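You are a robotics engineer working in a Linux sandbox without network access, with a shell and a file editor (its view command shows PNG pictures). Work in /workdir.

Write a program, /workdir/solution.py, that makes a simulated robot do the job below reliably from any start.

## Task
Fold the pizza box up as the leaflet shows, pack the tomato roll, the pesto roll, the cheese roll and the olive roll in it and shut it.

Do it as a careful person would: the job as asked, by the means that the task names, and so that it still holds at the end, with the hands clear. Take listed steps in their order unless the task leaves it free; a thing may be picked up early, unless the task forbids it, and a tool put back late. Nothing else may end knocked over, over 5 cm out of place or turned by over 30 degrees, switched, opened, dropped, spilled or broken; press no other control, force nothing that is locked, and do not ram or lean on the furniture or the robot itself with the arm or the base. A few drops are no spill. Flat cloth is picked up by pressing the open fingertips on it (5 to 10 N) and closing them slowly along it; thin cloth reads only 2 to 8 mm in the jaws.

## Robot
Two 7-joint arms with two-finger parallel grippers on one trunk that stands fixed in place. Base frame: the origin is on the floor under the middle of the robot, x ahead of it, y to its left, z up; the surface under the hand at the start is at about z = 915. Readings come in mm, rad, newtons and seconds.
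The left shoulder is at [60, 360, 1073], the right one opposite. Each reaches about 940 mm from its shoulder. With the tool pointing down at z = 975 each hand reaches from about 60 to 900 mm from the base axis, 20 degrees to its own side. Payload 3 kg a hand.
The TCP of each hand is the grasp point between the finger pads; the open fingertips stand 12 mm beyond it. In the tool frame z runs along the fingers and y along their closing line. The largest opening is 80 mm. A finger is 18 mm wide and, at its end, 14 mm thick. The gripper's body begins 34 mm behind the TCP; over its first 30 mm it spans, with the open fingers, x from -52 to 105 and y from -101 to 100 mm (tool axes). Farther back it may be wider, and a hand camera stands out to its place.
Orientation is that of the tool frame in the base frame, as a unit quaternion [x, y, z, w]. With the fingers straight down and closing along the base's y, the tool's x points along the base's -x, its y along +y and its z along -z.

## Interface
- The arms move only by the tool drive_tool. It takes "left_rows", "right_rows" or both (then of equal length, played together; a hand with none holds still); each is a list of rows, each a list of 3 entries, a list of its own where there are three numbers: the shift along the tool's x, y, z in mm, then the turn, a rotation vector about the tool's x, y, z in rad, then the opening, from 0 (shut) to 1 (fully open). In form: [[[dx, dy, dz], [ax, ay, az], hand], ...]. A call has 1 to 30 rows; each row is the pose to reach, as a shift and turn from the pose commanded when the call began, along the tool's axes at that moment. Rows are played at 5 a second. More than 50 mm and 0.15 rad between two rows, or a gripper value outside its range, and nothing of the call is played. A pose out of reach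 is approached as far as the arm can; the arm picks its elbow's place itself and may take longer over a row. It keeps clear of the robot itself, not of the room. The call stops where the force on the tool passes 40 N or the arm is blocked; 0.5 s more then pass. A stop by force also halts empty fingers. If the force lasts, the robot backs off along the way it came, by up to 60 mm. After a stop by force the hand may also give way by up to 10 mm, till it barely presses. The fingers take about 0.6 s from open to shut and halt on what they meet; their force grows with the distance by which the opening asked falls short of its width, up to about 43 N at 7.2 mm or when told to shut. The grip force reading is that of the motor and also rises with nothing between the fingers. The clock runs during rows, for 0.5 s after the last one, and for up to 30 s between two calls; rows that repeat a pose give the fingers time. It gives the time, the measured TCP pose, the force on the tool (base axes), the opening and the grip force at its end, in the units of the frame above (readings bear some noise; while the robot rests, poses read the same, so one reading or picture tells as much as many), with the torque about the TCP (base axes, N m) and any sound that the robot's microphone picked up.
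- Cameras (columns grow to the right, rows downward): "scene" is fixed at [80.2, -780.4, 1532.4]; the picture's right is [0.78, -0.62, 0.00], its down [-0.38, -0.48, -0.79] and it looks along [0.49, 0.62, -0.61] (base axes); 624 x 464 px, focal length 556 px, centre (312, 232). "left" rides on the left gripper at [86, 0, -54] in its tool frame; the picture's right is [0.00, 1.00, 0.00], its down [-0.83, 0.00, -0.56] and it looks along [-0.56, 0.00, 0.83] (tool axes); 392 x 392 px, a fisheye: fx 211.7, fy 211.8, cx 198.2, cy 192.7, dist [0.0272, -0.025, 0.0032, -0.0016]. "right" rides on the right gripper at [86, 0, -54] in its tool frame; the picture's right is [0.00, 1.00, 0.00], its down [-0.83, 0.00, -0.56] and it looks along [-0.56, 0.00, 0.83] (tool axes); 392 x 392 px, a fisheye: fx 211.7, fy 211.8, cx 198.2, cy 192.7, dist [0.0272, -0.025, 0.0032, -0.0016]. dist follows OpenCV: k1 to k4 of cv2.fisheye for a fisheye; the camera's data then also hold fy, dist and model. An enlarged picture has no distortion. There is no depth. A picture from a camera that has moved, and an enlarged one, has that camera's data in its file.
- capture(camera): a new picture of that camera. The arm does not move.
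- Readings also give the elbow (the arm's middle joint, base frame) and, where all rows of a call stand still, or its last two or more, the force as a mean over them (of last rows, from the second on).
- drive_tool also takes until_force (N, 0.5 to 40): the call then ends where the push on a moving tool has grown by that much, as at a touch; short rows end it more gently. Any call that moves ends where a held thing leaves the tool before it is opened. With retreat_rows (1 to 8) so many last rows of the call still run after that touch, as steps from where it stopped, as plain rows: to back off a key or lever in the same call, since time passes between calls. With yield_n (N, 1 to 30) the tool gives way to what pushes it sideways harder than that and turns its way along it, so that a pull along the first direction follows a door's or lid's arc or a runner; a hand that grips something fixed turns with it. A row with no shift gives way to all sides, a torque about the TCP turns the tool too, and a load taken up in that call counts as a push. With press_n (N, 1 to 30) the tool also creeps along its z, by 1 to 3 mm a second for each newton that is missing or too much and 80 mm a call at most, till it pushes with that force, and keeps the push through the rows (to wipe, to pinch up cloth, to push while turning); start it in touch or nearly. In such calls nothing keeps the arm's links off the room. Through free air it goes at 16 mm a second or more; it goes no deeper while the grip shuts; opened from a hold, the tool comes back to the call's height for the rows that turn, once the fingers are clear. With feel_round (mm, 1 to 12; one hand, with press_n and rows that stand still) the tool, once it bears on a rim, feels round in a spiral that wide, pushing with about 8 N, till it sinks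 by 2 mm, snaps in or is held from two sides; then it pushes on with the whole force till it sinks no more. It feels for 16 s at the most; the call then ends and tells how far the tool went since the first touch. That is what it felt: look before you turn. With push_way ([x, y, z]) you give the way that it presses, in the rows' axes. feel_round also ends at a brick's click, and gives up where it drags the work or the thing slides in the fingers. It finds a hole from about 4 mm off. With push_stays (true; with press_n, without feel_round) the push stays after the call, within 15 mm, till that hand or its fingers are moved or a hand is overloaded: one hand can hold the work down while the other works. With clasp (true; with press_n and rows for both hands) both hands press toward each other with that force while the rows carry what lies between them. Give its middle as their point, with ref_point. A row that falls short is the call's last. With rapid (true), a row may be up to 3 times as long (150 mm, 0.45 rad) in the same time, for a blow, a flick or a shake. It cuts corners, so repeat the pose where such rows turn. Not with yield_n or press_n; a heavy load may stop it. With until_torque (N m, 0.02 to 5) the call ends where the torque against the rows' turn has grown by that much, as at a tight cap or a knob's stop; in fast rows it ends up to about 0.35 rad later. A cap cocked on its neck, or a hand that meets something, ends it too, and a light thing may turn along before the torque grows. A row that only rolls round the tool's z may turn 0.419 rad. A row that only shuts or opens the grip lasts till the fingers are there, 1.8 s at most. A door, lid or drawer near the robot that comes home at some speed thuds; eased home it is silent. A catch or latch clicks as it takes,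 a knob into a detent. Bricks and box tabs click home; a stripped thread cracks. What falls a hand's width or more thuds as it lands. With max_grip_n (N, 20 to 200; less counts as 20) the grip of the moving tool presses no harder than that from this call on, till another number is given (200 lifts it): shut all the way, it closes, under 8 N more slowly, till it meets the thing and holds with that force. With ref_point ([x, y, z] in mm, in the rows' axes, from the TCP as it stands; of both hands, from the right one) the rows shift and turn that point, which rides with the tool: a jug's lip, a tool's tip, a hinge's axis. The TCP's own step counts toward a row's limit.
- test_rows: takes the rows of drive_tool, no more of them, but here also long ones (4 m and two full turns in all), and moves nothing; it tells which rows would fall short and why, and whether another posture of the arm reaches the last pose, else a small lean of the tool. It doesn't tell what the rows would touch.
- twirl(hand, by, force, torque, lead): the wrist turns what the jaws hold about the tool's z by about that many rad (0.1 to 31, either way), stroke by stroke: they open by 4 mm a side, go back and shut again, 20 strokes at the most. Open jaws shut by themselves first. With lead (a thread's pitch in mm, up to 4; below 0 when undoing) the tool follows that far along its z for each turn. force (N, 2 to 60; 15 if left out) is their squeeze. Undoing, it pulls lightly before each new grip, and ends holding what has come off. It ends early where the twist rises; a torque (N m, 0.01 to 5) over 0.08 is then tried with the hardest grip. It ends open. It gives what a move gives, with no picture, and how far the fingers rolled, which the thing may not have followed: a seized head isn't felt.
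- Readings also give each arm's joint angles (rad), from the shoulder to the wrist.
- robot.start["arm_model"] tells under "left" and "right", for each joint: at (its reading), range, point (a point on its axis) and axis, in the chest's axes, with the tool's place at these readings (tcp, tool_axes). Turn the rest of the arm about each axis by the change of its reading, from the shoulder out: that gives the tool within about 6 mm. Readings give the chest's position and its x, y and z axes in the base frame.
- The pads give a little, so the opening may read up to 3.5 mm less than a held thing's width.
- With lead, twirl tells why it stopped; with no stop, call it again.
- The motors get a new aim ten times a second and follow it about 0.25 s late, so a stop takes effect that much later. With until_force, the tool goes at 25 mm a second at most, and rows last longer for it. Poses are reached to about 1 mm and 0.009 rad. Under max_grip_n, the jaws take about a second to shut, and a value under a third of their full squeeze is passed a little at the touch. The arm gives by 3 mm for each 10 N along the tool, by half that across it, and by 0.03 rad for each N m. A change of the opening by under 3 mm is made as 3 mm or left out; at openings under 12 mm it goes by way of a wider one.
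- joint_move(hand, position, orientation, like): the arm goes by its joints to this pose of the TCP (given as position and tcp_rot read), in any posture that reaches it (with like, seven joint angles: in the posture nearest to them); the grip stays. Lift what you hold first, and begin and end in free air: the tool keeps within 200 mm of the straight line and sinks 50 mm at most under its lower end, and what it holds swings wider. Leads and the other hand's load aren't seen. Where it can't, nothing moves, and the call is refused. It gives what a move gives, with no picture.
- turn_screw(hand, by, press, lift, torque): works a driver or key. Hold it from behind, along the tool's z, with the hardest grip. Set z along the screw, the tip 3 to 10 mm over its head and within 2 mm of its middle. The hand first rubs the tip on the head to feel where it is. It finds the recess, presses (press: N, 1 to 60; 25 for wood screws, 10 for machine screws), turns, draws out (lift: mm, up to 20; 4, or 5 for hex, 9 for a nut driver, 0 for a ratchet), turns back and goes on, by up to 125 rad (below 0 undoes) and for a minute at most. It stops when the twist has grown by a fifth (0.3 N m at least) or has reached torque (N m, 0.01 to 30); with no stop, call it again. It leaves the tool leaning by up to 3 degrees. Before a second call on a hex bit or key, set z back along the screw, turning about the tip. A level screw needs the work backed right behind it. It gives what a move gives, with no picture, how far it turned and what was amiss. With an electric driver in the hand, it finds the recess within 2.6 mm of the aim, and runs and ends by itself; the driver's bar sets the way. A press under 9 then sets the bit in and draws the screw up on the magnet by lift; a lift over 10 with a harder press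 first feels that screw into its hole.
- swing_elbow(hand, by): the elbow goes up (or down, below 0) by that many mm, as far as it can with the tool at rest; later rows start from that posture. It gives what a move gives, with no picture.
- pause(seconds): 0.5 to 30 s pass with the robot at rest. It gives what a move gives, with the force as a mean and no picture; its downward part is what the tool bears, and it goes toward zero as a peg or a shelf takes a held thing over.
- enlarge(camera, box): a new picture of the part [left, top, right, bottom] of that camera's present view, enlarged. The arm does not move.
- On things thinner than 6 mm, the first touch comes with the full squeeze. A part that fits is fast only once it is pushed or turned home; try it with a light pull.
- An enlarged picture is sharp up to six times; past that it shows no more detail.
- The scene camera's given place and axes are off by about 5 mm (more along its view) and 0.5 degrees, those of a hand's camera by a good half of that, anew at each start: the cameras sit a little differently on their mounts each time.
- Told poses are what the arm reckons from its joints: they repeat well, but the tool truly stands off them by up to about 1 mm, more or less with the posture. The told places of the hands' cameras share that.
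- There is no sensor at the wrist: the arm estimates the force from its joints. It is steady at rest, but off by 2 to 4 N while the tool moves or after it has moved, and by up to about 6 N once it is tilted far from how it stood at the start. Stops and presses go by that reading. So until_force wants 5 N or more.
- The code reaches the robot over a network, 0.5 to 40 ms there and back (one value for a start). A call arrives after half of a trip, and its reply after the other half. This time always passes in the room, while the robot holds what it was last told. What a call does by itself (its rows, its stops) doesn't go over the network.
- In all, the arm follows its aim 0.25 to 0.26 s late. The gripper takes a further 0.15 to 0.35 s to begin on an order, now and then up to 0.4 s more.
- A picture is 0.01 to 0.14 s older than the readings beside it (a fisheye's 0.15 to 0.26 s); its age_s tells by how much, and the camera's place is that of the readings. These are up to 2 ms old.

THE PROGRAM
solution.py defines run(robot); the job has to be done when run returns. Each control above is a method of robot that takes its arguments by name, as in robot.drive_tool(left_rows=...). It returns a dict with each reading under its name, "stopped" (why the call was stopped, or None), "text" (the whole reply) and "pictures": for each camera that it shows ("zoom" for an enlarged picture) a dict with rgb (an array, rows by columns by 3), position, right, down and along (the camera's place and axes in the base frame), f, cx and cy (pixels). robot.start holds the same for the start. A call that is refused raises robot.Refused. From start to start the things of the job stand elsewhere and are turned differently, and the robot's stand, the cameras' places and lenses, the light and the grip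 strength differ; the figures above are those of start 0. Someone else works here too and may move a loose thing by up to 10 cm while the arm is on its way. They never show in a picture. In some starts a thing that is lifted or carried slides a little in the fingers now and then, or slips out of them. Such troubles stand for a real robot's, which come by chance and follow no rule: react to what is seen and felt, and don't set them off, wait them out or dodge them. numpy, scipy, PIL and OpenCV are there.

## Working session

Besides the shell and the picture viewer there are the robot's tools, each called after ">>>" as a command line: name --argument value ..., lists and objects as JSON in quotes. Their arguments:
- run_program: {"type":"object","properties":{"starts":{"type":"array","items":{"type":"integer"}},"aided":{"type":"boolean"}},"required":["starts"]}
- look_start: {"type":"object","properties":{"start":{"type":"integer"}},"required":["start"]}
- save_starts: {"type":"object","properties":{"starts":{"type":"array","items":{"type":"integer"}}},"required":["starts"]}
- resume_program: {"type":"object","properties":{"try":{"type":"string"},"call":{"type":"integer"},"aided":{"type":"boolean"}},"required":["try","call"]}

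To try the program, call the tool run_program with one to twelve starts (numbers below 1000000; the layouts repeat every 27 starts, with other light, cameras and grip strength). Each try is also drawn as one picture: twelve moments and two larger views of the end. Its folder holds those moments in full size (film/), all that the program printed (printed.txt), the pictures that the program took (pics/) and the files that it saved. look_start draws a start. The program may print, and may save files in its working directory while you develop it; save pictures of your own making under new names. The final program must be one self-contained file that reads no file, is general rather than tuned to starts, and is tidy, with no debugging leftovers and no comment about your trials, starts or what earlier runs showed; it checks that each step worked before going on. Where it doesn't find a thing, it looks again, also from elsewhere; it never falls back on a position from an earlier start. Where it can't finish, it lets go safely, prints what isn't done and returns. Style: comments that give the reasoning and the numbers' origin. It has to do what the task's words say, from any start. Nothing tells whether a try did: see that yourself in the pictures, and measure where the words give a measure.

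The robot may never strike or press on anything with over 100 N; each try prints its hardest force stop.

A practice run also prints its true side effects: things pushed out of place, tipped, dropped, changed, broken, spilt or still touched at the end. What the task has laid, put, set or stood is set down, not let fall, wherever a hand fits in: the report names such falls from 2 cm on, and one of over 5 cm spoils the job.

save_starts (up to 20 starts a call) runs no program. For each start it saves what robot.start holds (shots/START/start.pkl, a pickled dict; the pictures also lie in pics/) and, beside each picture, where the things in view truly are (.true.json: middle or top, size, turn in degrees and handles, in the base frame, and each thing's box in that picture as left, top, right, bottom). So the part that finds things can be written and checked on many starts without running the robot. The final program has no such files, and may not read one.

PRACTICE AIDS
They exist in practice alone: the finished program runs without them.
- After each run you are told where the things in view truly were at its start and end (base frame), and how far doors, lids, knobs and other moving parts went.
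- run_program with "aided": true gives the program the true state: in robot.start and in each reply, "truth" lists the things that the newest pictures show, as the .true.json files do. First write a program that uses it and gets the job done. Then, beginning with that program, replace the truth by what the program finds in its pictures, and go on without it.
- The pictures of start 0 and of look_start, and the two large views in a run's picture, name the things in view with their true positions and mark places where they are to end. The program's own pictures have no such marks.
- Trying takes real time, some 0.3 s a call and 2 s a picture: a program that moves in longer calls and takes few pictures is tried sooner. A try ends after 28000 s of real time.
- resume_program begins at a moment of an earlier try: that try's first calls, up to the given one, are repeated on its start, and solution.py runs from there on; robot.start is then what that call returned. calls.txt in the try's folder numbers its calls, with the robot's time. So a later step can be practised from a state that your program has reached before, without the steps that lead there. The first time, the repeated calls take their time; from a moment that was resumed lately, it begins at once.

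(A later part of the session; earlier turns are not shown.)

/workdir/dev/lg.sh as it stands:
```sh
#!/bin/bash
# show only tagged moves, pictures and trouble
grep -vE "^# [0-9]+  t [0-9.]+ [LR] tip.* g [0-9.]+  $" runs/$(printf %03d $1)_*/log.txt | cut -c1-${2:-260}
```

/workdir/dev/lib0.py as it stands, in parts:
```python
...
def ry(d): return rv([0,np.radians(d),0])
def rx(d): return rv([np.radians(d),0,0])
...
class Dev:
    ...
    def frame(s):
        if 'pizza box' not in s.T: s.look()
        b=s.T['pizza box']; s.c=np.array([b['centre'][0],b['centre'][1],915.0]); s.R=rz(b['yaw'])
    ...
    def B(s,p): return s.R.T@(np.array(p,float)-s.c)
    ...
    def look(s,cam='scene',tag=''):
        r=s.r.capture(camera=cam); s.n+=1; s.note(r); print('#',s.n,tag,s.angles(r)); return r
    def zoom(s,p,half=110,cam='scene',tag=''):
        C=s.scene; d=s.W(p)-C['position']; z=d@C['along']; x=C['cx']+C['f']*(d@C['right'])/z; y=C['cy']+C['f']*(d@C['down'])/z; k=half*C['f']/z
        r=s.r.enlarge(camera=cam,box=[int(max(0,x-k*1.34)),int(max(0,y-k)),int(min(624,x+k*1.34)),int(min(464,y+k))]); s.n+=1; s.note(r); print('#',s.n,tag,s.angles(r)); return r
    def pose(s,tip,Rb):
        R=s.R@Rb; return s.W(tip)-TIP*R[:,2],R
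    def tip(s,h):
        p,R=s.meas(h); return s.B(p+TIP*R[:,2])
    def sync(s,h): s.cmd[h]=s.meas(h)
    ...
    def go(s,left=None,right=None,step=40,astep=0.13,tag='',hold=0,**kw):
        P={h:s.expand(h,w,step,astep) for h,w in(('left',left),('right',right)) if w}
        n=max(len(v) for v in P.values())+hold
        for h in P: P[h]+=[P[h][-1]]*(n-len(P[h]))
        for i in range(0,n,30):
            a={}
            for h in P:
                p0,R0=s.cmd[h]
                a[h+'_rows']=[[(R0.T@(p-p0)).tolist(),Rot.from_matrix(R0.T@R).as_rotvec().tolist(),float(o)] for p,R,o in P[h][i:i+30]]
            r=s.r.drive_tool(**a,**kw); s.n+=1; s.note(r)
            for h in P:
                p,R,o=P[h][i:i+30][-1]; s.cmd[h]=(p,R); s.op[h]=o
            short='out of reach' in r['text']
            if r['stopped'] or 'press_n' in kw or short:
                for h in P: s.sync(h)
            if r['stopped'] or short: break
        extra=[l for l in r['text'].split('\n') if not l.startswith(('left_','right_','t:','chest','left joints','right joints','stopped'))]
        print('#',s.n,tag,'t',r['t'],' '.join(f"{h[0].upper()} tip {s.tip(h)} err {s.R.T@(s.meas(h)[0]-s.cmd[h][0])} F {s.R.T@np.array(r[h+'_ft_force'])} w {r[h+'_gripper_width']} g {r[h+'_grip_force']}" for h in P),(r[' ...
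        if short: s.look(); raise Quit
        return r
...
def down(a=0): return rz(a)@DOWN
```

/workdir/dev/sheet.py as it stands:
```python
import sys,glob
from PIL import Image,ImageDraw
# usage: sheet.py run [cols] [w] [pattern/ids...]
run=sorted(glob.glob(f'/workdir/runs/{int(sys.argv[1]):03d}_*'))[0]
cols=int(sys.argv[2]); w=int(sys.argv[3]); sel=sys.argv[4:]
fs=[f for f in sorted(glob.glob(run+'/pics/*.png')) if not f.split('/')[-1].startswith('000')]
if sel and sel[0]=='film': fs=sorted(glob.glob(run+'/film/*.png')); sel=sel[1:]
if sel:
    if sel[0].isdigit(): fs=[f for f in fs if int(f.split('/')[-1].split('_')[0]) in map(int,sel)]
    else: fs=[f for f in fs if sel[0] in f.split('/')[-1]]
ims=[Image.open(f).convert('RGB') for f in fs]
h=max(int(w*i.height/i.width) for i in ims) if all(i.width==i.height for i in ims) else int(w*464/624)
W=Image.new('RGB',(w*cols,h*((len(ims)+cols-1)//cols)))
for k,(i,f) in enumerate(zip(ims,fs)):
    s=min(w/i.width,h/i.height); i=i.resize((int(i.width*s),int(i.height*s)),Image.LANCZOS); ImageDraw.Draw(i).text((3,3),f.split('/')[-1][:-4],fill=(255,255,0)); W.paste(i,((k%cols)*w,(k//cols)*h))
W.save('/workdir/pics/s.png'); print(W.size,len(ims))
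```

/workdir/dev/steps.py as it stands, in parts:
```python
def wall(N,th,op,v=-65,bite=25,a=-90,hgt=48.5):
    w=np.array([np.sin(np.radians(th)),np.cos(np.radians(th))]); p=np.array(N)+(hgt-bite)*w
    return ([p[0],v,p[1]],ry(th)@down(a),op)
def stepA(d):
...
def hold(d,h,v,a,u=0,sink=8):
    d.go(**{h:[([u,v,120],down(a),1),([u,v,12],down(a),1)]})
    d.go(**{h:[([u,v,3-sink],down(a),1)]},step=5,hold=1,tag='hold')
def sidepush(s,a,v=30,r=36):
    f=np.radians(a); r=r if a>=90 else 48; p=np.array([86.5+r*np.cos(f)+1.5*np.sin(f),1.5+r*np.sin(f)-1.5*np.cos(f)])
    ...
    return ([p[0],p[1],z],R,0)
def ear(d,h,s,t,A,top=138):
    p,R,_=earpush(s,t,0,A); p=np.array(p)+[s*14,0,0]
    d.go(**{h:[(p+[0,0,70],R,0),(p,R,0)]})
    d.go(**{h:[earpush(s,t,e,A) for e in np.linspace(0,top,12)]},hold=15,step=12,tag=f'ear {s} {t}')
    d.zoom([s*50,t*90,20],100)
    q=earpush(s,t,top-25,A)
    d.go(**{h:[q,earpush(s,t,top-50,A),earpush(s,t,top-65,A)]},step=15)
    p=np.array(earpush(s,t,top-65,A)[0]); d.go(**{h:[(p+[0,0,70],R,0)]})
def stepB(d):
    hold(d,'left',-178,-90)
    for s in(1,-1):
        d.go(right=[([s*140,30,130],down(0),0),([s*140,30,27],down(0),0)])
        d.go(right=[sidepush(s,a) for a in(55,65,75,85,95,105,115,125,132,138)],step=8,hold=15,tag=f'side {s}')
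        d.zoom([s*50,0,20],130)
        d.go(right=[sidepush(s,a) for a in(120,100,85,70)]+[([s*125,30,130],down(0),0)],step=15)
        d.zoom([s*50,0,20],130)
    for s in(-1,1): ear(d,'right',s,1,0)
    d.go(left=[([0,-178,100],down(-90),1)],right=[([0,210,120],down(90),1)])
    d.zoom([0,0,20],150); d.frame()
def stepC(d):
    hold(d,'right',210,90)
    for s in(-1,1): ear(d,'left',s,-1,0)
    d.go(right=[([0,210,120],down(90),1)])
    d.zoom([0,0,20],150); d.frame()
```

View /workdir/pics/s.png

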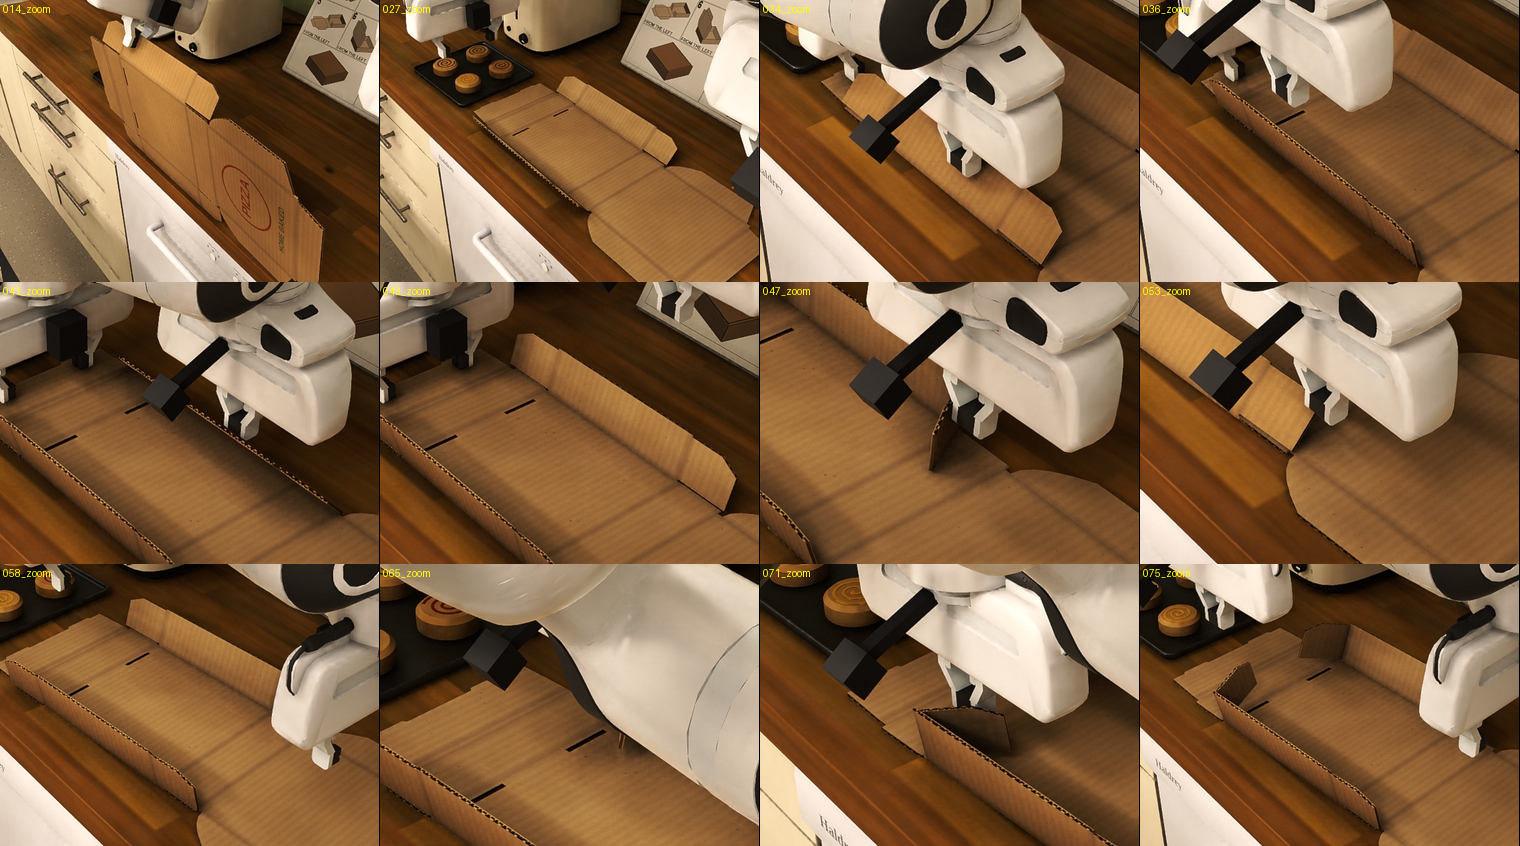

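```bash
cd /workdir; python3 - <<'E'
s=open('dev/lib0.py').read()
s=s.replace("""            if r['stopped'] or 'press_n' in kw or short:
                for h in P: s.sync(h)""","""            if r['stopped'] or 'press_n' in kw or short:
                for h in (('left','right') if r['stopped'] else P): s.sync(h)""")
s=s.replace("'left joints','right joints','stopped')","'left joints','right joints','stopped','stops so far')")
s=s.replace("for h in P),(r['stopped']","for h in P),f\"other {np.linalg.norm(r[('left' if 'right' in P else 'right')+'_ft_force']):.0f}\",(r['stopped']")
open('dev/lib0.py','w').write(s)
s=open('dev/steps.py').read()
s=s.replace("""    d.go(**{h:[([u,v,120],down(a),1),([u,v,12],down(a),1)]})
    d.go(**{h:[([u,v,3-sink],down(a),1)]},step=5,hold=1,tag='hold')""","""    d.go(**{h:[([u,v,120],down(a),1),([u,v,12],down(a),1)]})
    d.go(**{h:[([u,v,0],down(a),1)]},step=5)
    d.go(**{h:[(d.tip(h),down(a),1)]},hold=4,tag='hold',press_n=15,push_stays=True)""")
s+='''
def about(pose,C,R,shift=(0,0,0)):
    C=np.array(C,float); return (C+R@(np.array(pose[0])-C)+shift,R@pose[1],pose[2])
def stepD(d,P=50):
    g=lambda th,op,dz=0: wall([86.5,1.5+dz],th,op,v=-30,bite=22)
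    d.go(left=[g(12,.4,90),g(12,.4)],step=25)
    d.go(left=[g(12,0)],hold=3,tag='grip')
    way=[about(g(12,0),[0,-91.5,1.5],rx(p),[0,0,10*min(1,p/20)]) for p in np.arange(0,P+.1,5)]
    d.go(left=way,hold=10,tag='pitch'); d.zoom([0,-50,60],200)
    d.go(left=way[::-2]+[g(12,0)])
    d.go(left=[g(12,.4)],hold=3); d.go(left=[g(12,.4,100)])
    d.zoom([0,-90,20],130); d.frame()
def dirn(a): return np.array([-np.cos(np.radians(a)),np.sin(np.radians(a))])
def stepE(d,a0=27):
    hold(d,'right',170,90)
    C0=np.array([-91.5,1.5]); D=down(0); W=42
    def outer(v,z,w=W): return ([0,v-15-w/2,z],D,w/80)
    def p1(a):
        E=C0+102.5*dirn(a); return outer(E[0]-1.5,E[1]-14)
    def pt(b,r):
        return C0+48*dirn(90)+7*dirn(90+b/2)+r*dirn(90+b)+1.5*dirn(b)
    q=p1(a0); p=np.array(q[0])+[0,-12,0]
    d.go(left=[(p+[0,0,80],D,W/80),(p,D,W/80)])
    d.go(left=[p1(a) for a in np.arange(a0,60.1,5)],tag='p1',step=12); d.zoom([0,-90,40],130)
    d.go(left=[p1(a) for a in np.arange(65,90.1,5)],tag='p1',step=12); d.zoom([0,-90,40],130)
    for B in((10,20,30,40,50),(60,70,80,90)):
        d.go(left=[outer(*pt(b,34+12*(b/90)**2)) for b in B],tag=f'p2 {B[-1]}'); d.zoom([0,-90,40],130)
    def inner(b,r=32):
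        v,z=pt(b,r); z-=4.5*min(1,(b-90)/30); v+=2*min(1,(b-90)/30); vo=-93-4*max(0,(125-b)/35); w=v-vo
        return ([0,vo+w/2,z],D,w/80)
    for B in((95,100,105,110,115,120),(125,130,135,140,145,150),(155,160,165,170,175,180)):
        d.go(left=[inner(b) for b in B],tag=f'p3 {B[-1]}',hold=2); d.zoom([0,-90,40],130)
    q=inner(180)
    d.go(left=[(q[0],D,.4)],hold=3); d.go(left=[(np.array(q[0])+[0,0,100],D,.4)])
    d.zoom([0,-90,40],130)
    d.go(right=[([0,170,120],down(90),1)]); d.zoom([0,-90,40],130); d.frame()
'''
open('dev/steps.py','w').write(s)
E
sed -i 's/g \[0-9.\]+  \$/g [0-9.]+ other [0-9]+  $/' dev/lg.sh
cat > dev/e17.py <<'E'
def main(robot):
    d=Dev(robot); d.scene=d.look()['pictures']['scene']; d.frame()
    d.go(right=[([50,330,300],down(45),1)])
    stepD(d); stepE(d)
E
cat dev/lib0.py dev/steps.py dev/e17.py > solution.py; tail -2 runs/019_start0/calls.txt
```

```text
58 125.9 s drive_tool
59 125.9 s enlarge
```

>>> resume_program --try "019_start0" --call 59 --aided true

```text
start 0: the program ran to its end; ended at 173 s after 33 calls; force stops 1, the hardest at 40 N; side effects: none; picture: runs/020_start0/film.png
truly, at the start (base frame, mm): pizza box middle [628.0, -220.0, 916.0], turned 174.0 degrees; tomato roll middle [637.0, 67.0, 929.0], turned -88.0 degrees; pizza box inside top [627.0, -221.0, 918.0], turned 174.0 degrees; pesto roll middle [634.0, 151.0, 929.0], turned -18.0 degrees; cheese roll middle [553.0, 64.0, 929.0], turned 52.0 degrees; olive roll middle [550.0, 147.0, 929.0], turned 122.0 degrees; pizza box right back ear middle [505.0, -322.0, 916.0], turned to 0.0 degrees (shut 90.0, open 0.0); pizza box right side middle [518.0, -207.0, 916.0], turned to 0.0 degrees (shut 90.0, open 0.0); pizza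 box back wall middle [615.0, -335.0, 916.0], turned to -0.0 degrees (shut 90.0, open 0.0); pizza box right lid wing middle [502.0, -437.0, 916.0], turned to 0.0 degrees (shut 90.0, open 0.0); pizza box lid middle [603.0, -444.0, 916.0], turned to 0.0 degrees (shut 90.0, open 0.0); pizza box right front ear middle [531.0, -91.0, 916.0], turned to -0.0 degrees (shut 90.0, open 0.0); pizza box left back ear middle [725.0, -346.0, 916.0], turned to 0.0 degrees (shut 90.0, open 0.0); pizza box front wall middle [640.0, -104.0, 916.0], turned to -0.0 degrees (shut 90.0, open 0.0); pizza box left side middle [738.0, -232.0, 916.0], turned to 0.0 degrees (shut 90.0, open 0.0); kitchen scale tare button middle [726.0, 277.0, 934.0], slid to -0.0 (shut 0.0, open 2.0)
truly, at the end (base frame, mm): pizza box middle [583.0, -156.0, 917.0], turned -175.0 degrees; tomato roll middle [633.0, 125.0, 929.0], turned -86.0 degrees; pizza box inside top [583.0, -158.0, 918.0], turned -175.0 degrees; pesto roll middle [628.0, 209.0, 929.0], turned -16.0 degrees; cheese roll middle [550.0, 120.0, 929.0], turned 54.0 degrees; olive roll middle [544.0, 203.0, 929.0], turned 124.0 degrees; pizza box right front ear middle [511.0, -67.0, 946.0], turned to 74.9 degrees (shut 90.0, open 0.0); pizza box left front ear middle [642.0, -55.0, 948.0], turned to 74.4 degrees (shut 90.0, open 0.0); pizza box front wall middle [573.0, -42.0, 924.0], turned to 17.0 degrees (shut 90.0, open 0.0); pizza box wall top middle [571.0, -16.0, 932.0], turned to 1.3 degrees (shut 90.0, open 0.0); pizza box inner wall middle [569.0, 9.0, 941.0], turned to 1.3 degrees (shut 90.0, open 0.0); pizza box back wall middle [594.0, -272.0, 917.0], turned to -0.0 degrees (shut 90.0, open 0.0); pizza box lid middle [603.0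, -382.0, 916.0], turned to 0.0 degrees (shut 90.0, open 0.0); pizza box left back ear middle [670.0, -258.0, 945.0], turned to 40.5 degrees (shut 90.0, open 0.0); pizza box right back ear middle [503.0, -279.0, 940.0], turned to 1.3 degrees (shut 90.0, open 0.0); pizza box right side middle [492.0, -164.0, 940.0], turned to 77.9 degrees (shut 90.0, open 0.0)
truly, parts that move: pizza box right back ear turns from 90 (shut) to 0 (open) degrees: 0 at the start, -2 to 1.4 on the way, 1.3 at the end; pizza box right side turns from 90 (shut) to 0 (open) degrees: 0 at the start, -0.1 to 134.1 on the way, 77.9 at the end; pizza box back wall turns from 90 (shut) to 0 (open) degrees: -0 at the start, -2.7 to 3.6 on the way, -0 at the end; pizza box right lid wing turns from 90 (shut) to 0 (open) degrees: 0 at the start, 0 to 0.2 on the way, 0.2 at the end; pizza box lid turns from 90 (shut) to 0 (open) degrees: 0 at the start, -0.2 to 0.8 on the way, 0 at the end; pizza box right front ear turns from 90 (shut) to 0 (open) degrees: -0 at the start, -1.3 to 135.7 on the way, 74.9 at the end; pizza box left back ear turns from 90 (shut) to 0 (open) degrees: 0 at the start, 0 to 64.8 on the way, 40.5 at the end; pizza box front wall turns from 90 (shut) to 0 (open) degrees: -0 at the start, -12.9 to 38.1 on the way, 17 at the end
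```

```bash
cd /workdir; dev/lg.sh 20; python3 dev/sheet.py 20 4 380 zoom
```

```text
# 1  R_front_ear=76 R_side=76 L_front_ear=75 L_back_ear=41 | box [583.0, -156.0, 917.0] -175.0 tilt 0
# 4 grip t 133.5 L tip [ 91.2 -30.3  27.9] err [-0.8 -0.2  0.4] F [-1.7  0.1  1.9] w 2.6 g 42.9 other 1  
# 5 pitch t 138.2 L tip [ 91.9 -72.1  75.7] err [-0.  -0.2  0.5] F [0.1 2.6 2. ] w 2.6 g 42.9 other 1  
# 6  R_side=78 R_front_ear=75 front_wall=38 wall_top=6 R_back_ear=1 inner_wall=5 L_front_ear=74 back_wall=-3 L_side=71 | box [580.0, -124.0, 997.0] -175.0 tilt 50
# 10  R_side=78 R_front_ear=75 front_wall=17 R_back_ear=1 wall_top=1 inner_wall=1 L_front_ear=74 L_side=71 | box [583.0, -156.0, 916.0] -175.0 tilt 0
# 13 hold t 150.7 R tip [ -0.4 170.1   3.2] err [0. 0. 0.] F [ 4.5  1.7 13.9] w 79.7 g 0.1 other 3  
# 15 p1 t 156.3 L tip [   0.7 -185.4   75.4] err [ 0.7 -0.5  1.9] F [-2.3 -1.9 -0.4] w 41.6 g 0.1 other 15  
# 16  inner_wall=1 wall_top=1 L_back_ear=40 front_wall=17 R_back_ear=1 L_lid_wing=1 R_front_ear=75 | box [583.0, -156.0, 917.0] -175.0 tilt 0
# 17 p1 t 158.3 L tip [   1.  -129.8   91.5] err [ 1.1 -0.8  1.5] F [-0.3 -2.9  0.3] w 41.6 g 0.0 other 16  
# 18  inner_wall=1 wall_top=1 front_wall=17 L_back_ear=40 R_front_ear=75 L_front_ear=74 R_back_ear=1 L_lid_wing=1 | box [583.0, -156.0, 917.0] -175.0 tilt 0
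# 19 p2 50 t 159.8 L tip [  0.8 -97.6  82.4] err [ 0.9 -0.9  1.2] F [-1.6 -0.7  1.1] w 41.6 g 0.0 other 16  
# 20  front_wall=17 R_front_ear=75 wall_top=1 L_front_ear=74 inner_wall=1 L_back_ear=40 R_back_ear=1 L_lid_wing=1 | box [583.0, -156.0, 917.0] -175.0 tilt 0
# 21 p2 90 t 161.2 L tip [  0.6 -77.7  56.7] err [ 0.6 -1.1  0.8] F [-2.6 -0.9  1.8] w 41.6 g 0.0 other 16  
# 22  front_wall=17 R_front_ear=75 L_front_ear=74 wall_top=1 inner_wall=1 L_back_ear=40 R_back_ear=1 L_lid_wing=1 | box [583.0, -156.0, 917.0] -175.0 tilt 0
# 23 p3 120 t 163.3 L tip [  0.6 -75.5  34.6] err [ 0.6 -1.2  0.8] F [-1.9 -0.6  1.2] w 38.7 g 0.1 other 16  
# 24  front_wall=17 R_front_ear=75 wall_top=1 L_front_ear=74 inner_wall=1 L_back_ear=40 R_back_ear=1 L_lid_wing=1 | box [583.0, -156.0, 917.0] -175.0 tilt 0
# 25 p3 150 t 165.4 L tip [  0.7 -80.1  21.1] err [ 0.7 -0.8  1.3] F [-1.7 -0.8  2.3] w 27.5 g 0.1 other 16  
# 26  front_wall=17 wall_top=1 R_front_ear=75 L_front_ear=74 inner_wall=1 L_back_ear=40 R_back_ear=1 L_lid_wing=1 | box [584.0, -156.0, 917.0] -175.0 tilt 0
# 27 p3 180 t 168.1 L tip [  0.5 -88.3  13.7] err [ 0.5 -1.3  0.7] F [-0.7  0.3  1.6] w 11.5 g 0.0 other 15  
# 28  front_wall=17 wall_top=1 R_front_ear=75 L_front_ear=74 inner_wall=1 L_back_ear=40 R_back_ear=1 L_lid_wing=1 | box [584.0, -156.0, 917.0] -175.0 tilt 0
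# 31  L_back_ear=40 R_back_ear=1 R_front_ear=75 L_front_ear=74 L_lid_wing=1 front_wall=17 wall_top=1 | box [584.0, -156.0, 917.0] -175.0 tilt 0
# 33  R_front_ear=75 L_front_ear=74 front_wall=17 wall_top=1 inner_wall=1 L_back_ear=40 R_back_ear=1 R_side=78 | box [583.0, -156.0, 917.0] -175.0 tilt 0
(1520, 846) 12
```

```bash
cd /workdir; sed -i 's/\[0,0,10\*min(1,p\/20)\]/[0,0,1*min(1,p\/20)]/; s/def stepD(d,P=50)/def stepD(d,P=55)/; s/hold=10,tag=.pitch./hold=15,tag="pitch"/' dev/steps.py; cat dev/lib0.py dev/steps.py dev/e17.py > solution.py
```

```text
(no output)
```

>>> resume_program --try "019_start0" --call 59 --aided true

```text
start 0: the program ran to its end; ended at 168 s after 33 calls; force stops 4, the hardest at 62 N; side effects: none; picture: runs/021_start0/film.png
truly, at the start (base frame, mm): pizza box middle [628.0, -220.0, 916.0], turned 174.0 degrees; tomato roll middle [637.0, 67.0, 929.0], turned -88.0 degrees; pizza box inside top [627.0, -221.0, 918.0], turned 174.0 degrees; pesto roll middle [634.0, 151.0, 929.0], turned -18.0 degrees; cheese roll middle [553.0, 64.0, 929.0], turned 52.0 degrees; olive roll middle [550.0, 147.0, 929.0], turned 122.0 degrees; pizza box right back ear middle [505.0, -322.0, 916.0], turned to 0.0 degrees (shut 90.0, open 0.0); pizza box right side middle [518.0, -207.0, 916.0], turned to 0.0 degrees (shut 90.0, open 0.0); pizza box back wall middle [615.0, -335.0, 916.0], turned to -0.0 degrees (shut 90.0, open 0.0); pizza box right lid wing middle [502.0, -437.0, 916.0], turned to 0.0 degrees (shut 90.0, open 0.0); pizza box lid middle [603.0, -444.0, 916.0], turned to 0.0 degrees (shut 90.0, open 0.0); pizza box right front ear middle [531.0, -91.0, 916.0], turned to -0.0 degrees (shut 90.0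, open 0.0); pizza box left back ear middle [725.0, -346.0, 916.0], turned to 0.0 degrees (shut 90.0, open 0.0); pizza box front wall middle [640.0, -104.0, 916.0], turned to -0.0 degrees (shut 90.0, open 0.0); pizza box left side middle [738.0, -232.0, 916.0], turned to 0.0 degrees (shut 90.0, open 0.0); kitchen scale tare button middle [726.0, 277.0, 934.0], slid to -0.0 (shut 0.0, open 2.0)
truly, at the end (base frame, mm): pizza box middle [587.0, -171.0, 916.0], turned -174.0 degrees; tomato roll middle [633.0, 125.0, 929.0], turned -86.0 degrees; pizza box inside top [587.0, -173.0, 918.0], turned -174.0 degrees; pesto roll middle [628.0, 209.0, 929.0], turned -16.0 degrees; cheese roll middle [550.0, 120.0, 929.0], turned 54.0 degrees; olive roll middle [544.0, 203.0, 929.0], turned 124.0 degrees; pizza box inner wall middle [574.0, -51.0, 986.0], turned to 12.7 degrees (shut 90.0, open 0.0); pizza box wall top middle [574.0, -52.0, 959.0], turned to 23.3 degrees (shut 90.0, open 0.0); pizza box front wall middle [576.0, -66.0, 936.0], turned to 54.0 degrees (shut 90.0, open 0.0); pizza box right front ear middle [513.0, -85.0, 946.0], turned to 78.1 degrees (shut 90.0, open 0.0); pizza box left front ear middle [642.0, -70.0, 947.0], turned to 76.5 degrees (shut 90.0, open 0.0); pizza box back wall middle [599.0, -287.0, 916.0], turned to -0.0 degrees (shut 90.0, open 0.0); pizza box left back ear middle [674.0, -272.0, 944.0], turned to 40.4 degrees (shut 90.0, open 0.0); pizza box right back ear middle [508.0, -296.0, 940.0], turned to 1.3 degrees (shut 90.0, open 0.0); pizza box lid middle [611.0, -396.0, 916.0], turned to -0.0 degrees (shut 90.0, open 0.0); pizza box right side middle [495.0, -181.0, 940.0], turned to 76.7 degrees (shut 90.0, open 0.0)
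truly, parts that move: pizza box right back ear turns from 90 (shut) to 0 (open) degrees: 0 at the start, 0 to 1.4 on the way, 1.3 at the end; pizza box right side turns from 90 (shut) to 0 (open) degrees: 0 at the start, 0 to 77.9 on the way, 76.7 at the end; pizza box back wall turns from 90 (shut) to 0 (open) degrees: -0 at the start, -2.7 to -0 on the way, -0 at the end; pizza box right lid wing turns from 90 (shut) to 0 (open) degrees: 0 at the start, 0 to 0.2 on the way, 0.2 at the end; pizza box lid turns from 90 (shut) to 0 (open) degrees: 0 at the start, 0 to 0.1 on the way, -0 at the end; pizza box right front ear turns from 90 (shut) to 0 (open) degrees: -0 at the start, -0 to 131.9 on the way, 78.1 at the end; pizza box left back ear turns from 90 (shut) to 0 (open) degrees: 0 at the start, 0 to 40.6 on the way, 40.4 at the end; pizza box front wall turns from 90 (shut) to 0 (open) degrees: -0 at the start, -0 to 99.5 on the way, 54 at the end
```

```bash
cd /workdir; dev/lg.sh 21; python3 dev/sheet.py 21 4 380 zoom
```

```text
# 1  R_front_ear=76 R_side=76 L_front_ear=75 L_back_ear=41 | box [583.0, -156.0, 917.0] -175.0 tilt 0
# 4 grip t 133.5 L tip [ 91.2 -30.3  27.9] err [-0.8 -0.2  0.4] F [-1.7  0.1  1.9] w 2.6 g 42.9 other 1  
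# 5 pitch t 139.4 L tip [ 91.8 -77.6  68.5] err [-0.1 -0.1  0.8] F [-0.5  2.8  1. ] w 2.6 g 42.9 other 1  
# 6  R_side=78 R_front_ear=78 front_wall=52 wall_top=2 inner_wall=1 R_back_ear=1 L_front_ear=74 back_wall=-3 L_side=71 | box [579.0, -118.0, 993.0] -175.0 tilt 55
# 10  R_side=78 R_front_ear=75 front_wall=26 wall_top=1 R_back_ear=1 inner_wall=1 L_front_ear=74 L_side=71 | box [583.0, -156.0, 916.0] -175.0 tilt 0
# 13 hold t 150.5 R tip [ -0.5 169.9   3. ] err [0. 0. 0.] F [ 5.7  2.5 16.2] w 79.7 g 0.0 other 3  
# 15 p1 t 156.2 L tip [   0.2 -185.8   76.7] err [ 0.2 -1.   3.2] F [ 0.9 -5.9  3.8] w 41.0 g 0.0 other 15  
# 16  inner_wall=7 wall_top=7 L_back_ear=40 front_wall=47 R_back_ear=1 L_lid_wing=1 R_front_ear=76 | box [584.0, -156.0, 916.0] -175.0 tilt 0
# 17 p1 t 158.1 L tip [   0.2 -129.9   91.5] err [ 0.3 -0.9  1.5] F [-1.8 -3.6  2.5] w 41.3 g 0.1 other 16  
# 18  inner_wall=7 wall_top=8 front_wall=82 L_back_ear=40 R_front_ear=87 L_front_ear=86 R_back_ear=1 | box [584.0, -156.0, 916.0] -175.0 tilt 0
# 19 p2 50 t 159.7 L tip [  0.1 -97.3  83.6] err [ 0.1 -0.8  2.4] F [-1.6 -4.7  5.3] w 41.3 g 0.1 other 16  
# 20  inner_wall=13 wall_top=20 front_wall=96 R_front_ear=116 L_front_ear=108 L_back_ear=40 R_back_ear=1 | box [584.0, -156.0, 916.0] -175.0 tilt 0
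# 21 p2 90 t 161.0 L tip [ -0.6 -78.6  62.8] err [-0.6 -2.2  6.9] F [  1.6 -10.7  13.9] w 40.6 g 0.0 other 15  
# 22  wall_top=46 inner_wall=18 front_wall=100 R_front_ear=132 L_front_ear=128 L_back_ear=40 R_back_ear=1 | box [584.0, -156.0, 916.0] -175.0 tilt 0
# 23 p3 120 t 162.4 L tip [ -2.6 -75.6  62.4] err [0. 0. 0.] F [-1.6 -2.2  8.2] w 41.3 g 0.1 other 4 stopped in row 5 (left hand): the force on the tool passed its limit at 43 N (the readings 
# 24  wall_top=46 inner_wall=20 front_wall=99 R_front_ear=129 L_front_ear=128 L_back_ear=40 R_back_ear=1 | box [587.0, -159.0, 916.0] -175.0 tilt 0
# 25 p3 150 t 163.4 L tip [ -3.1 -69.7  61.5] err [0. 0. 0.] F [-0.9 -1.8  7.3] w 35.5 g 0.0 other 3 stopped in row 2 (left hand): the force on the tool passed its limit at 43 N (the readings 
# 26  wall_top=45 inner_wall=23 front_wall=99 R_front_ear=129 L_front_ear=129 L_back_ear=40 R_back_ear=1 | box [588.0, -161.0, 916.0] -175.0 tilt 0
# 27 p3 180 t 164.3 L tip [ -3.5 -68.2  59.6] err [0. 0. 0.] F [-3.2  0.5  8.3] w 22.7 g 0.7 other 4 stopped in row 3 (left hand): the force on the tool passed its limit at 62 N (the readings 
# 28  inner_wall=26 wall_top=48 front_wall=96 R_front_ear=126 L_front_ear=125 L_back_ear=40 R_back_ear=1 | box [588.0, -159.0, 916.0] -175.0 tilt 0
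# 29  t 165.3 L tip [ -4.3 -68.7  58.9] err [0. 0. 0.] F [-1.5 -2.3  7.2] w 31.7 g 0.0 other 2 stopped in row 3 (left hand): the force on the tool passed its limit at 54 N (the readings 
# 31  inner_wall=13 wall_top=23 L_back_ear=40 R_back_ear=1 front_wall=54 R_front_ear=78 L_front_ear=76 | box [587.0, -171.0, 916.0] -174.0 tilt 0
# 33  inner_wall=13 wall_top=23 front_wall=54 R_front_ear=78 L_front_ear=76 L_back_ear=40 R_back_ear=1 R_side=77 | box [587.0, -171.0, 916.0] -174.0 tilt 0
(1520, 846) 12
```

View /workdir/pics/s.png

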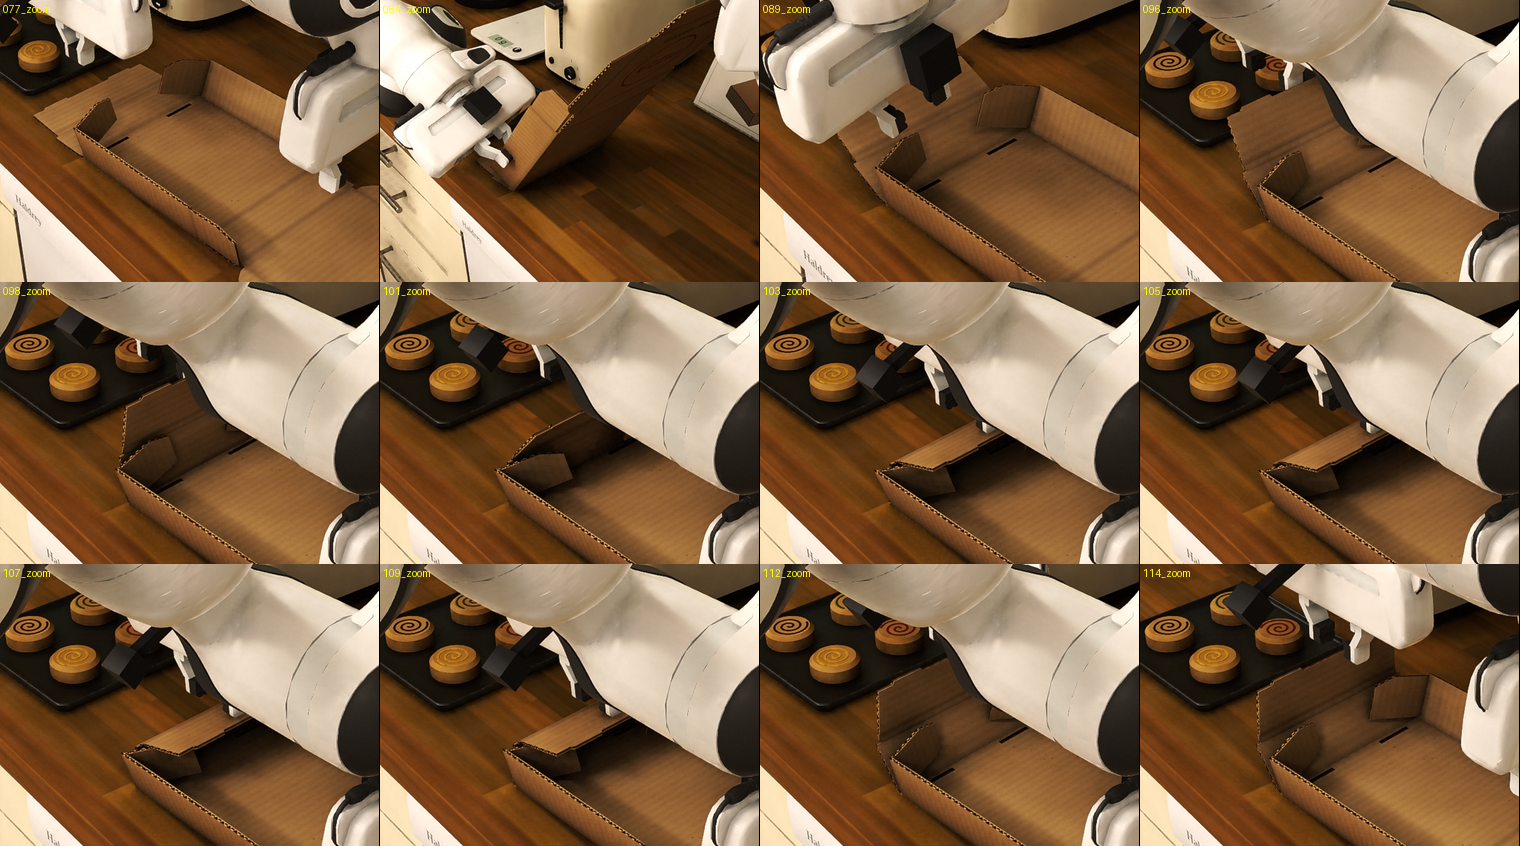

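```bash
cd /workdir
python3 - <<'E'
s=open('dev/steps.py').read()
s=s.replace("(55,65,75,85,95,105,115,125,132,138)],step=8,hold=15","(55,65,75,85,95,105,115,125,132,138,146)],step=8,hold=25")
s=s.replace("def ear(d,h,s,t,A,top=138)","def ear(d,h,s,t,A,top=118)")
i=s.index("def stepE")
s=s[:i]+'''C0=np.array([-91.5,1.5])
def chain(a,b,r): return C0+48*dirn(a)+7*dirn(a+b/2)+r*dirn(a+b)
def finger(p,lean,w,off):
    # the point of the inner finger's tip that lies off mm behind its pad face is put at p=(v,z)
    R=rx(lean)@down(0); y=rx(lean)@np.array([0,1.,0])
    return (np.array([0,p[0],p[1]])-y*(w/2+off),R,w/80)
def stepE1(d,a0=26):
    hold(d,'right',170,90)
    W=45
    def p1(a): return finger(C0+102.5*dirn(a)+[-1.5,-14],0,W,15)
    q=p1(a0); p=np.array(q[0])+[0,-12,0]
    d.go(left=[(p+[0,0,80],q[1],W/80),(p,q[1],W/80)])
    d.go(left=[p1(a) for a in np.arange(a0,94.1,6)],tag='p1',step=12,hold=12); d.zoom([0,-90,40],130)
    d.go(left=[p1(a) for a in (80,70,60,50,40)]+[finger(C0+135*dirn(50),20,W,7)],step=15); d.zoom([0,-90,40],130)
def stepE2(d,a0=50):
    W=45
    d.go(left=[finger(C0+112*dirn(a0),20,W,7),finger(C0+104*dirn(a0),20,W,7)],step=10)
    for S in (((a0,15),(a0,25),(a0,35),(a0+2,45)),((56,52),(62,58),(68,64),(74,70),(80,76)),((84,82),(87,88),(87,92))):
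        d.go(left=[finger(chain(a,b,47.5)+[0,1],20*min(1,(87-a)/25),W,7) for a,b in S],tag=f'p2 {S[-1]}',hold=1,step=8); d.zoom([0,-90,40],130)
    def inner(b):
        r=40-6*(b-92)/88; v,z=chain(88,b,r)+1.5*dirn(b-2); vo=-95-8*max(0,(125-b)/33)+2*(b-92)/88; w=v-vo
        return finger((v,z-1),0,w,0)
    for B in((97,102,108,114,120),(125,130,135,140,145,150),(155,160,165,170,175,180)):
        r=d.go(left=[inner(b) for b in B],tag=f'p3 {B[-1]}',hold=2); d.zoom([0,-90,40],130)
        if r['stopped']: break
    q=(d.tip('left'),down(0))
    d.go(left=[(q[0],q[1],.4)],hold=3); d.go(left=[(np.array(q[0])+[0,0,100],q[1],.4)])
    d.zoom([0,-90,40],130)
    d.go(right=[([0,170,120],down(90),1)]); d.zoom([0,-90,40],130); d.frame()
'''
open('dev/steps.py','w').write(s)
E
cat > dev/e18.py <<'E'
def main(robot):
    d=Dev(robot); d.scene=robot.start['pictures']['scene']
    R=ry(34)@down(0)
    for v in(-60,220):
        d.go(right=[(np.array([0,v,330])-R@[86,0,-66],R,1)]); robot.pause(seconds=.5)
        d.look('right'); robot.enlarge(camera='right',box=[100,95,296,291])
    stepA(d); stepB(d); stepC(d)
    d.go(right=[([50,330,300],down(45),1)])
    stepD(d); stepE1(d); stepE2(d)
E
cat dev/lib0.py dev/steps.py dev/e18.py > solution.py
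```

```text
(no output)
```

>>> run_program --starts '[0]' --aided true

```text
start 0: the program ran to its end; ended at 189 s after 106 calls; force stops 3, the hardest at 42 N; side effects: none; picture: runs/022_start0/film.png
truly, at the start (base frame, mm): pizza box middle [628.0, -220.0, 916.0], turned 174.0 degrees; tomato roll middle [637.0, 67.0, 929.0], turned -88.0 degrees; pizza box inside top [627.0, -221.0, 918.0], turned 174.0 degrees; pesto roll middle [634.0, 151.0, 929.0], turned -18.0 degrees; cheese roll middle [553.0, 64.0, 929.0], turned 52.0 degrees; olive roll middle [550.0, 147.0, 929.0], turned 122.0 degrees; pizza box right back ear middle [505.0, -322.0, 916.0], turned to 0.0 degrees (shut 90.0, open 0.0); pizza box right side middle [518.0, -207.0, 916.0], turned to 0.0 degrees (shut 90.0, open 0.0); pizza box back wall middle [615.0, -335.0, 916.0], turned to -0.0 degrees (shut 90.0, open 0.0); pizza box right lid wing middle [502.0, -437.0, 916.0], turned to 0.0 degrees (shut 90.0, open 0.0); pizza box lid middle [603.0, -444.0, 916.0], turned to 0.0 degrees (shut 90.0, open 0.0); pizza box right front ear middle [531.0, -91.0, 916.0], turned to -0.0 degrees (shut 90.0, open 0.0); pizza box left back ear middle [725.0, -346.0, 916.0], turned to 0.0 degrees (shut 90.0, open 0.0); pizza box front wall middle [640.0, -104.0, 916.0], turned to -0.0 degrees (shut 90.0, open 0.0); pizza box left side middle [738.0, -232.0, 916.0], turned to 0.0 degrees (shut 90.0, open 0.0); kitchen scale tare button middle [726.0, 277.0, 934.0], slid to -0.0 (shut 0.0, open 2.0)
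truly, at the end (base frame, mm): pizza box middle [648.0, -208.0, 917.0], turned -179.0 degrees; tomato roll middle [636.0, 69.0, 929.0], turned -87.0 degrees; pizza box inside top [648.0, -210.0, 918.0], turned -179.0 degrees; pesto roll middle [632.0, 153.0, 929.0], turned -17.0 degrees; cheese roll middle [552.0, 65.0, 929.0], turned 53.0 degrees; olive roll middle [548.0, 149.0, 929.0], turned 123.0 degrees; pizza box right front ear middle [574.0, -100.0, 944.0], turned to 42.7 degrees (shut 90.0, open 0.0); pizza box front wall middle [646.0, -93.0, 918.0], turned to 2.9 degrees (shut 90.0, open 0.0); pizza box wall top middle [645.0, -65.0, 919.0], turned to 1.2 degrees (shut 90.0, open 0.0); pizza box back wall middle [650.0, -324.0, 917.0], turned to -0.0 degrees (shut 90.0, open 0.0); pizza box lid middle [653.0, -435.0, 916.0], turned to 0.0 degrees (shut 90.0, open 0.0); pizza box right back ear middle [568.0, -323.0, 942.0], turned to 21.2 degrees (shut 90.0, open 0.0); pizza box inner wall middle [645.0, -38.0, 922.0], turned to 1.2 degrees (shut 90.0, open 0.0); pizza box right side middle [556.0, -210.0, 940.0], turned to 77.6 degrees (shut 90.0, open 0.0); pizza box left front ear middle [756.0, -89.0, 923.0], turned to 4.0 degrees (shut 90.0, open 0.0); pizza box right lid wing middle [552.0, -440.0, 917.0], turned to 0.6 degrees (shut 90.0, open 0.0)
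truly, parts that move: pizza box right back ear turns from 90 (shut) to 0 (open) degrees: 0 at the start, -5.4 to 26.9 on the way, 21.2 at the end; pizza box right side turns from 90 (shut) to 0 (open) degrees: 0 at the start, -0.4 to 138.1 on the way, 77.6 at the end; pizza box back wall turns from 90 (shut) to 0 (open) degrees: -0 at the start, -2.8 to 1.9 on the way, -0 at the end; pizza box right lid wing turns from 90 (shut) to 0 (open) degrees: 0 at the start, 0 to 0.6 on the way, 0.6 at the end; pizza box lid turns from 90 (shut) to 0 (open) degrees: 0 at the start, 0 to 0.1 on the way, 0 at the end; pizza box right front ear turns from 90 (shut) to 0 (open) degrees: -0 at the start, -5.2 to 74.4 on the way, 42.7 at the end; pizza box left back ear turns from 90 (shut) to 0 (open) degrees: 0 at the start, 0 to 1.3 on the way, 1.3 at the end; pizza box front wall turns from 90 (shut) to 0 (open) degrees: -0 at the start, -0 to 15.2 on the way, 2.9 at the end
```

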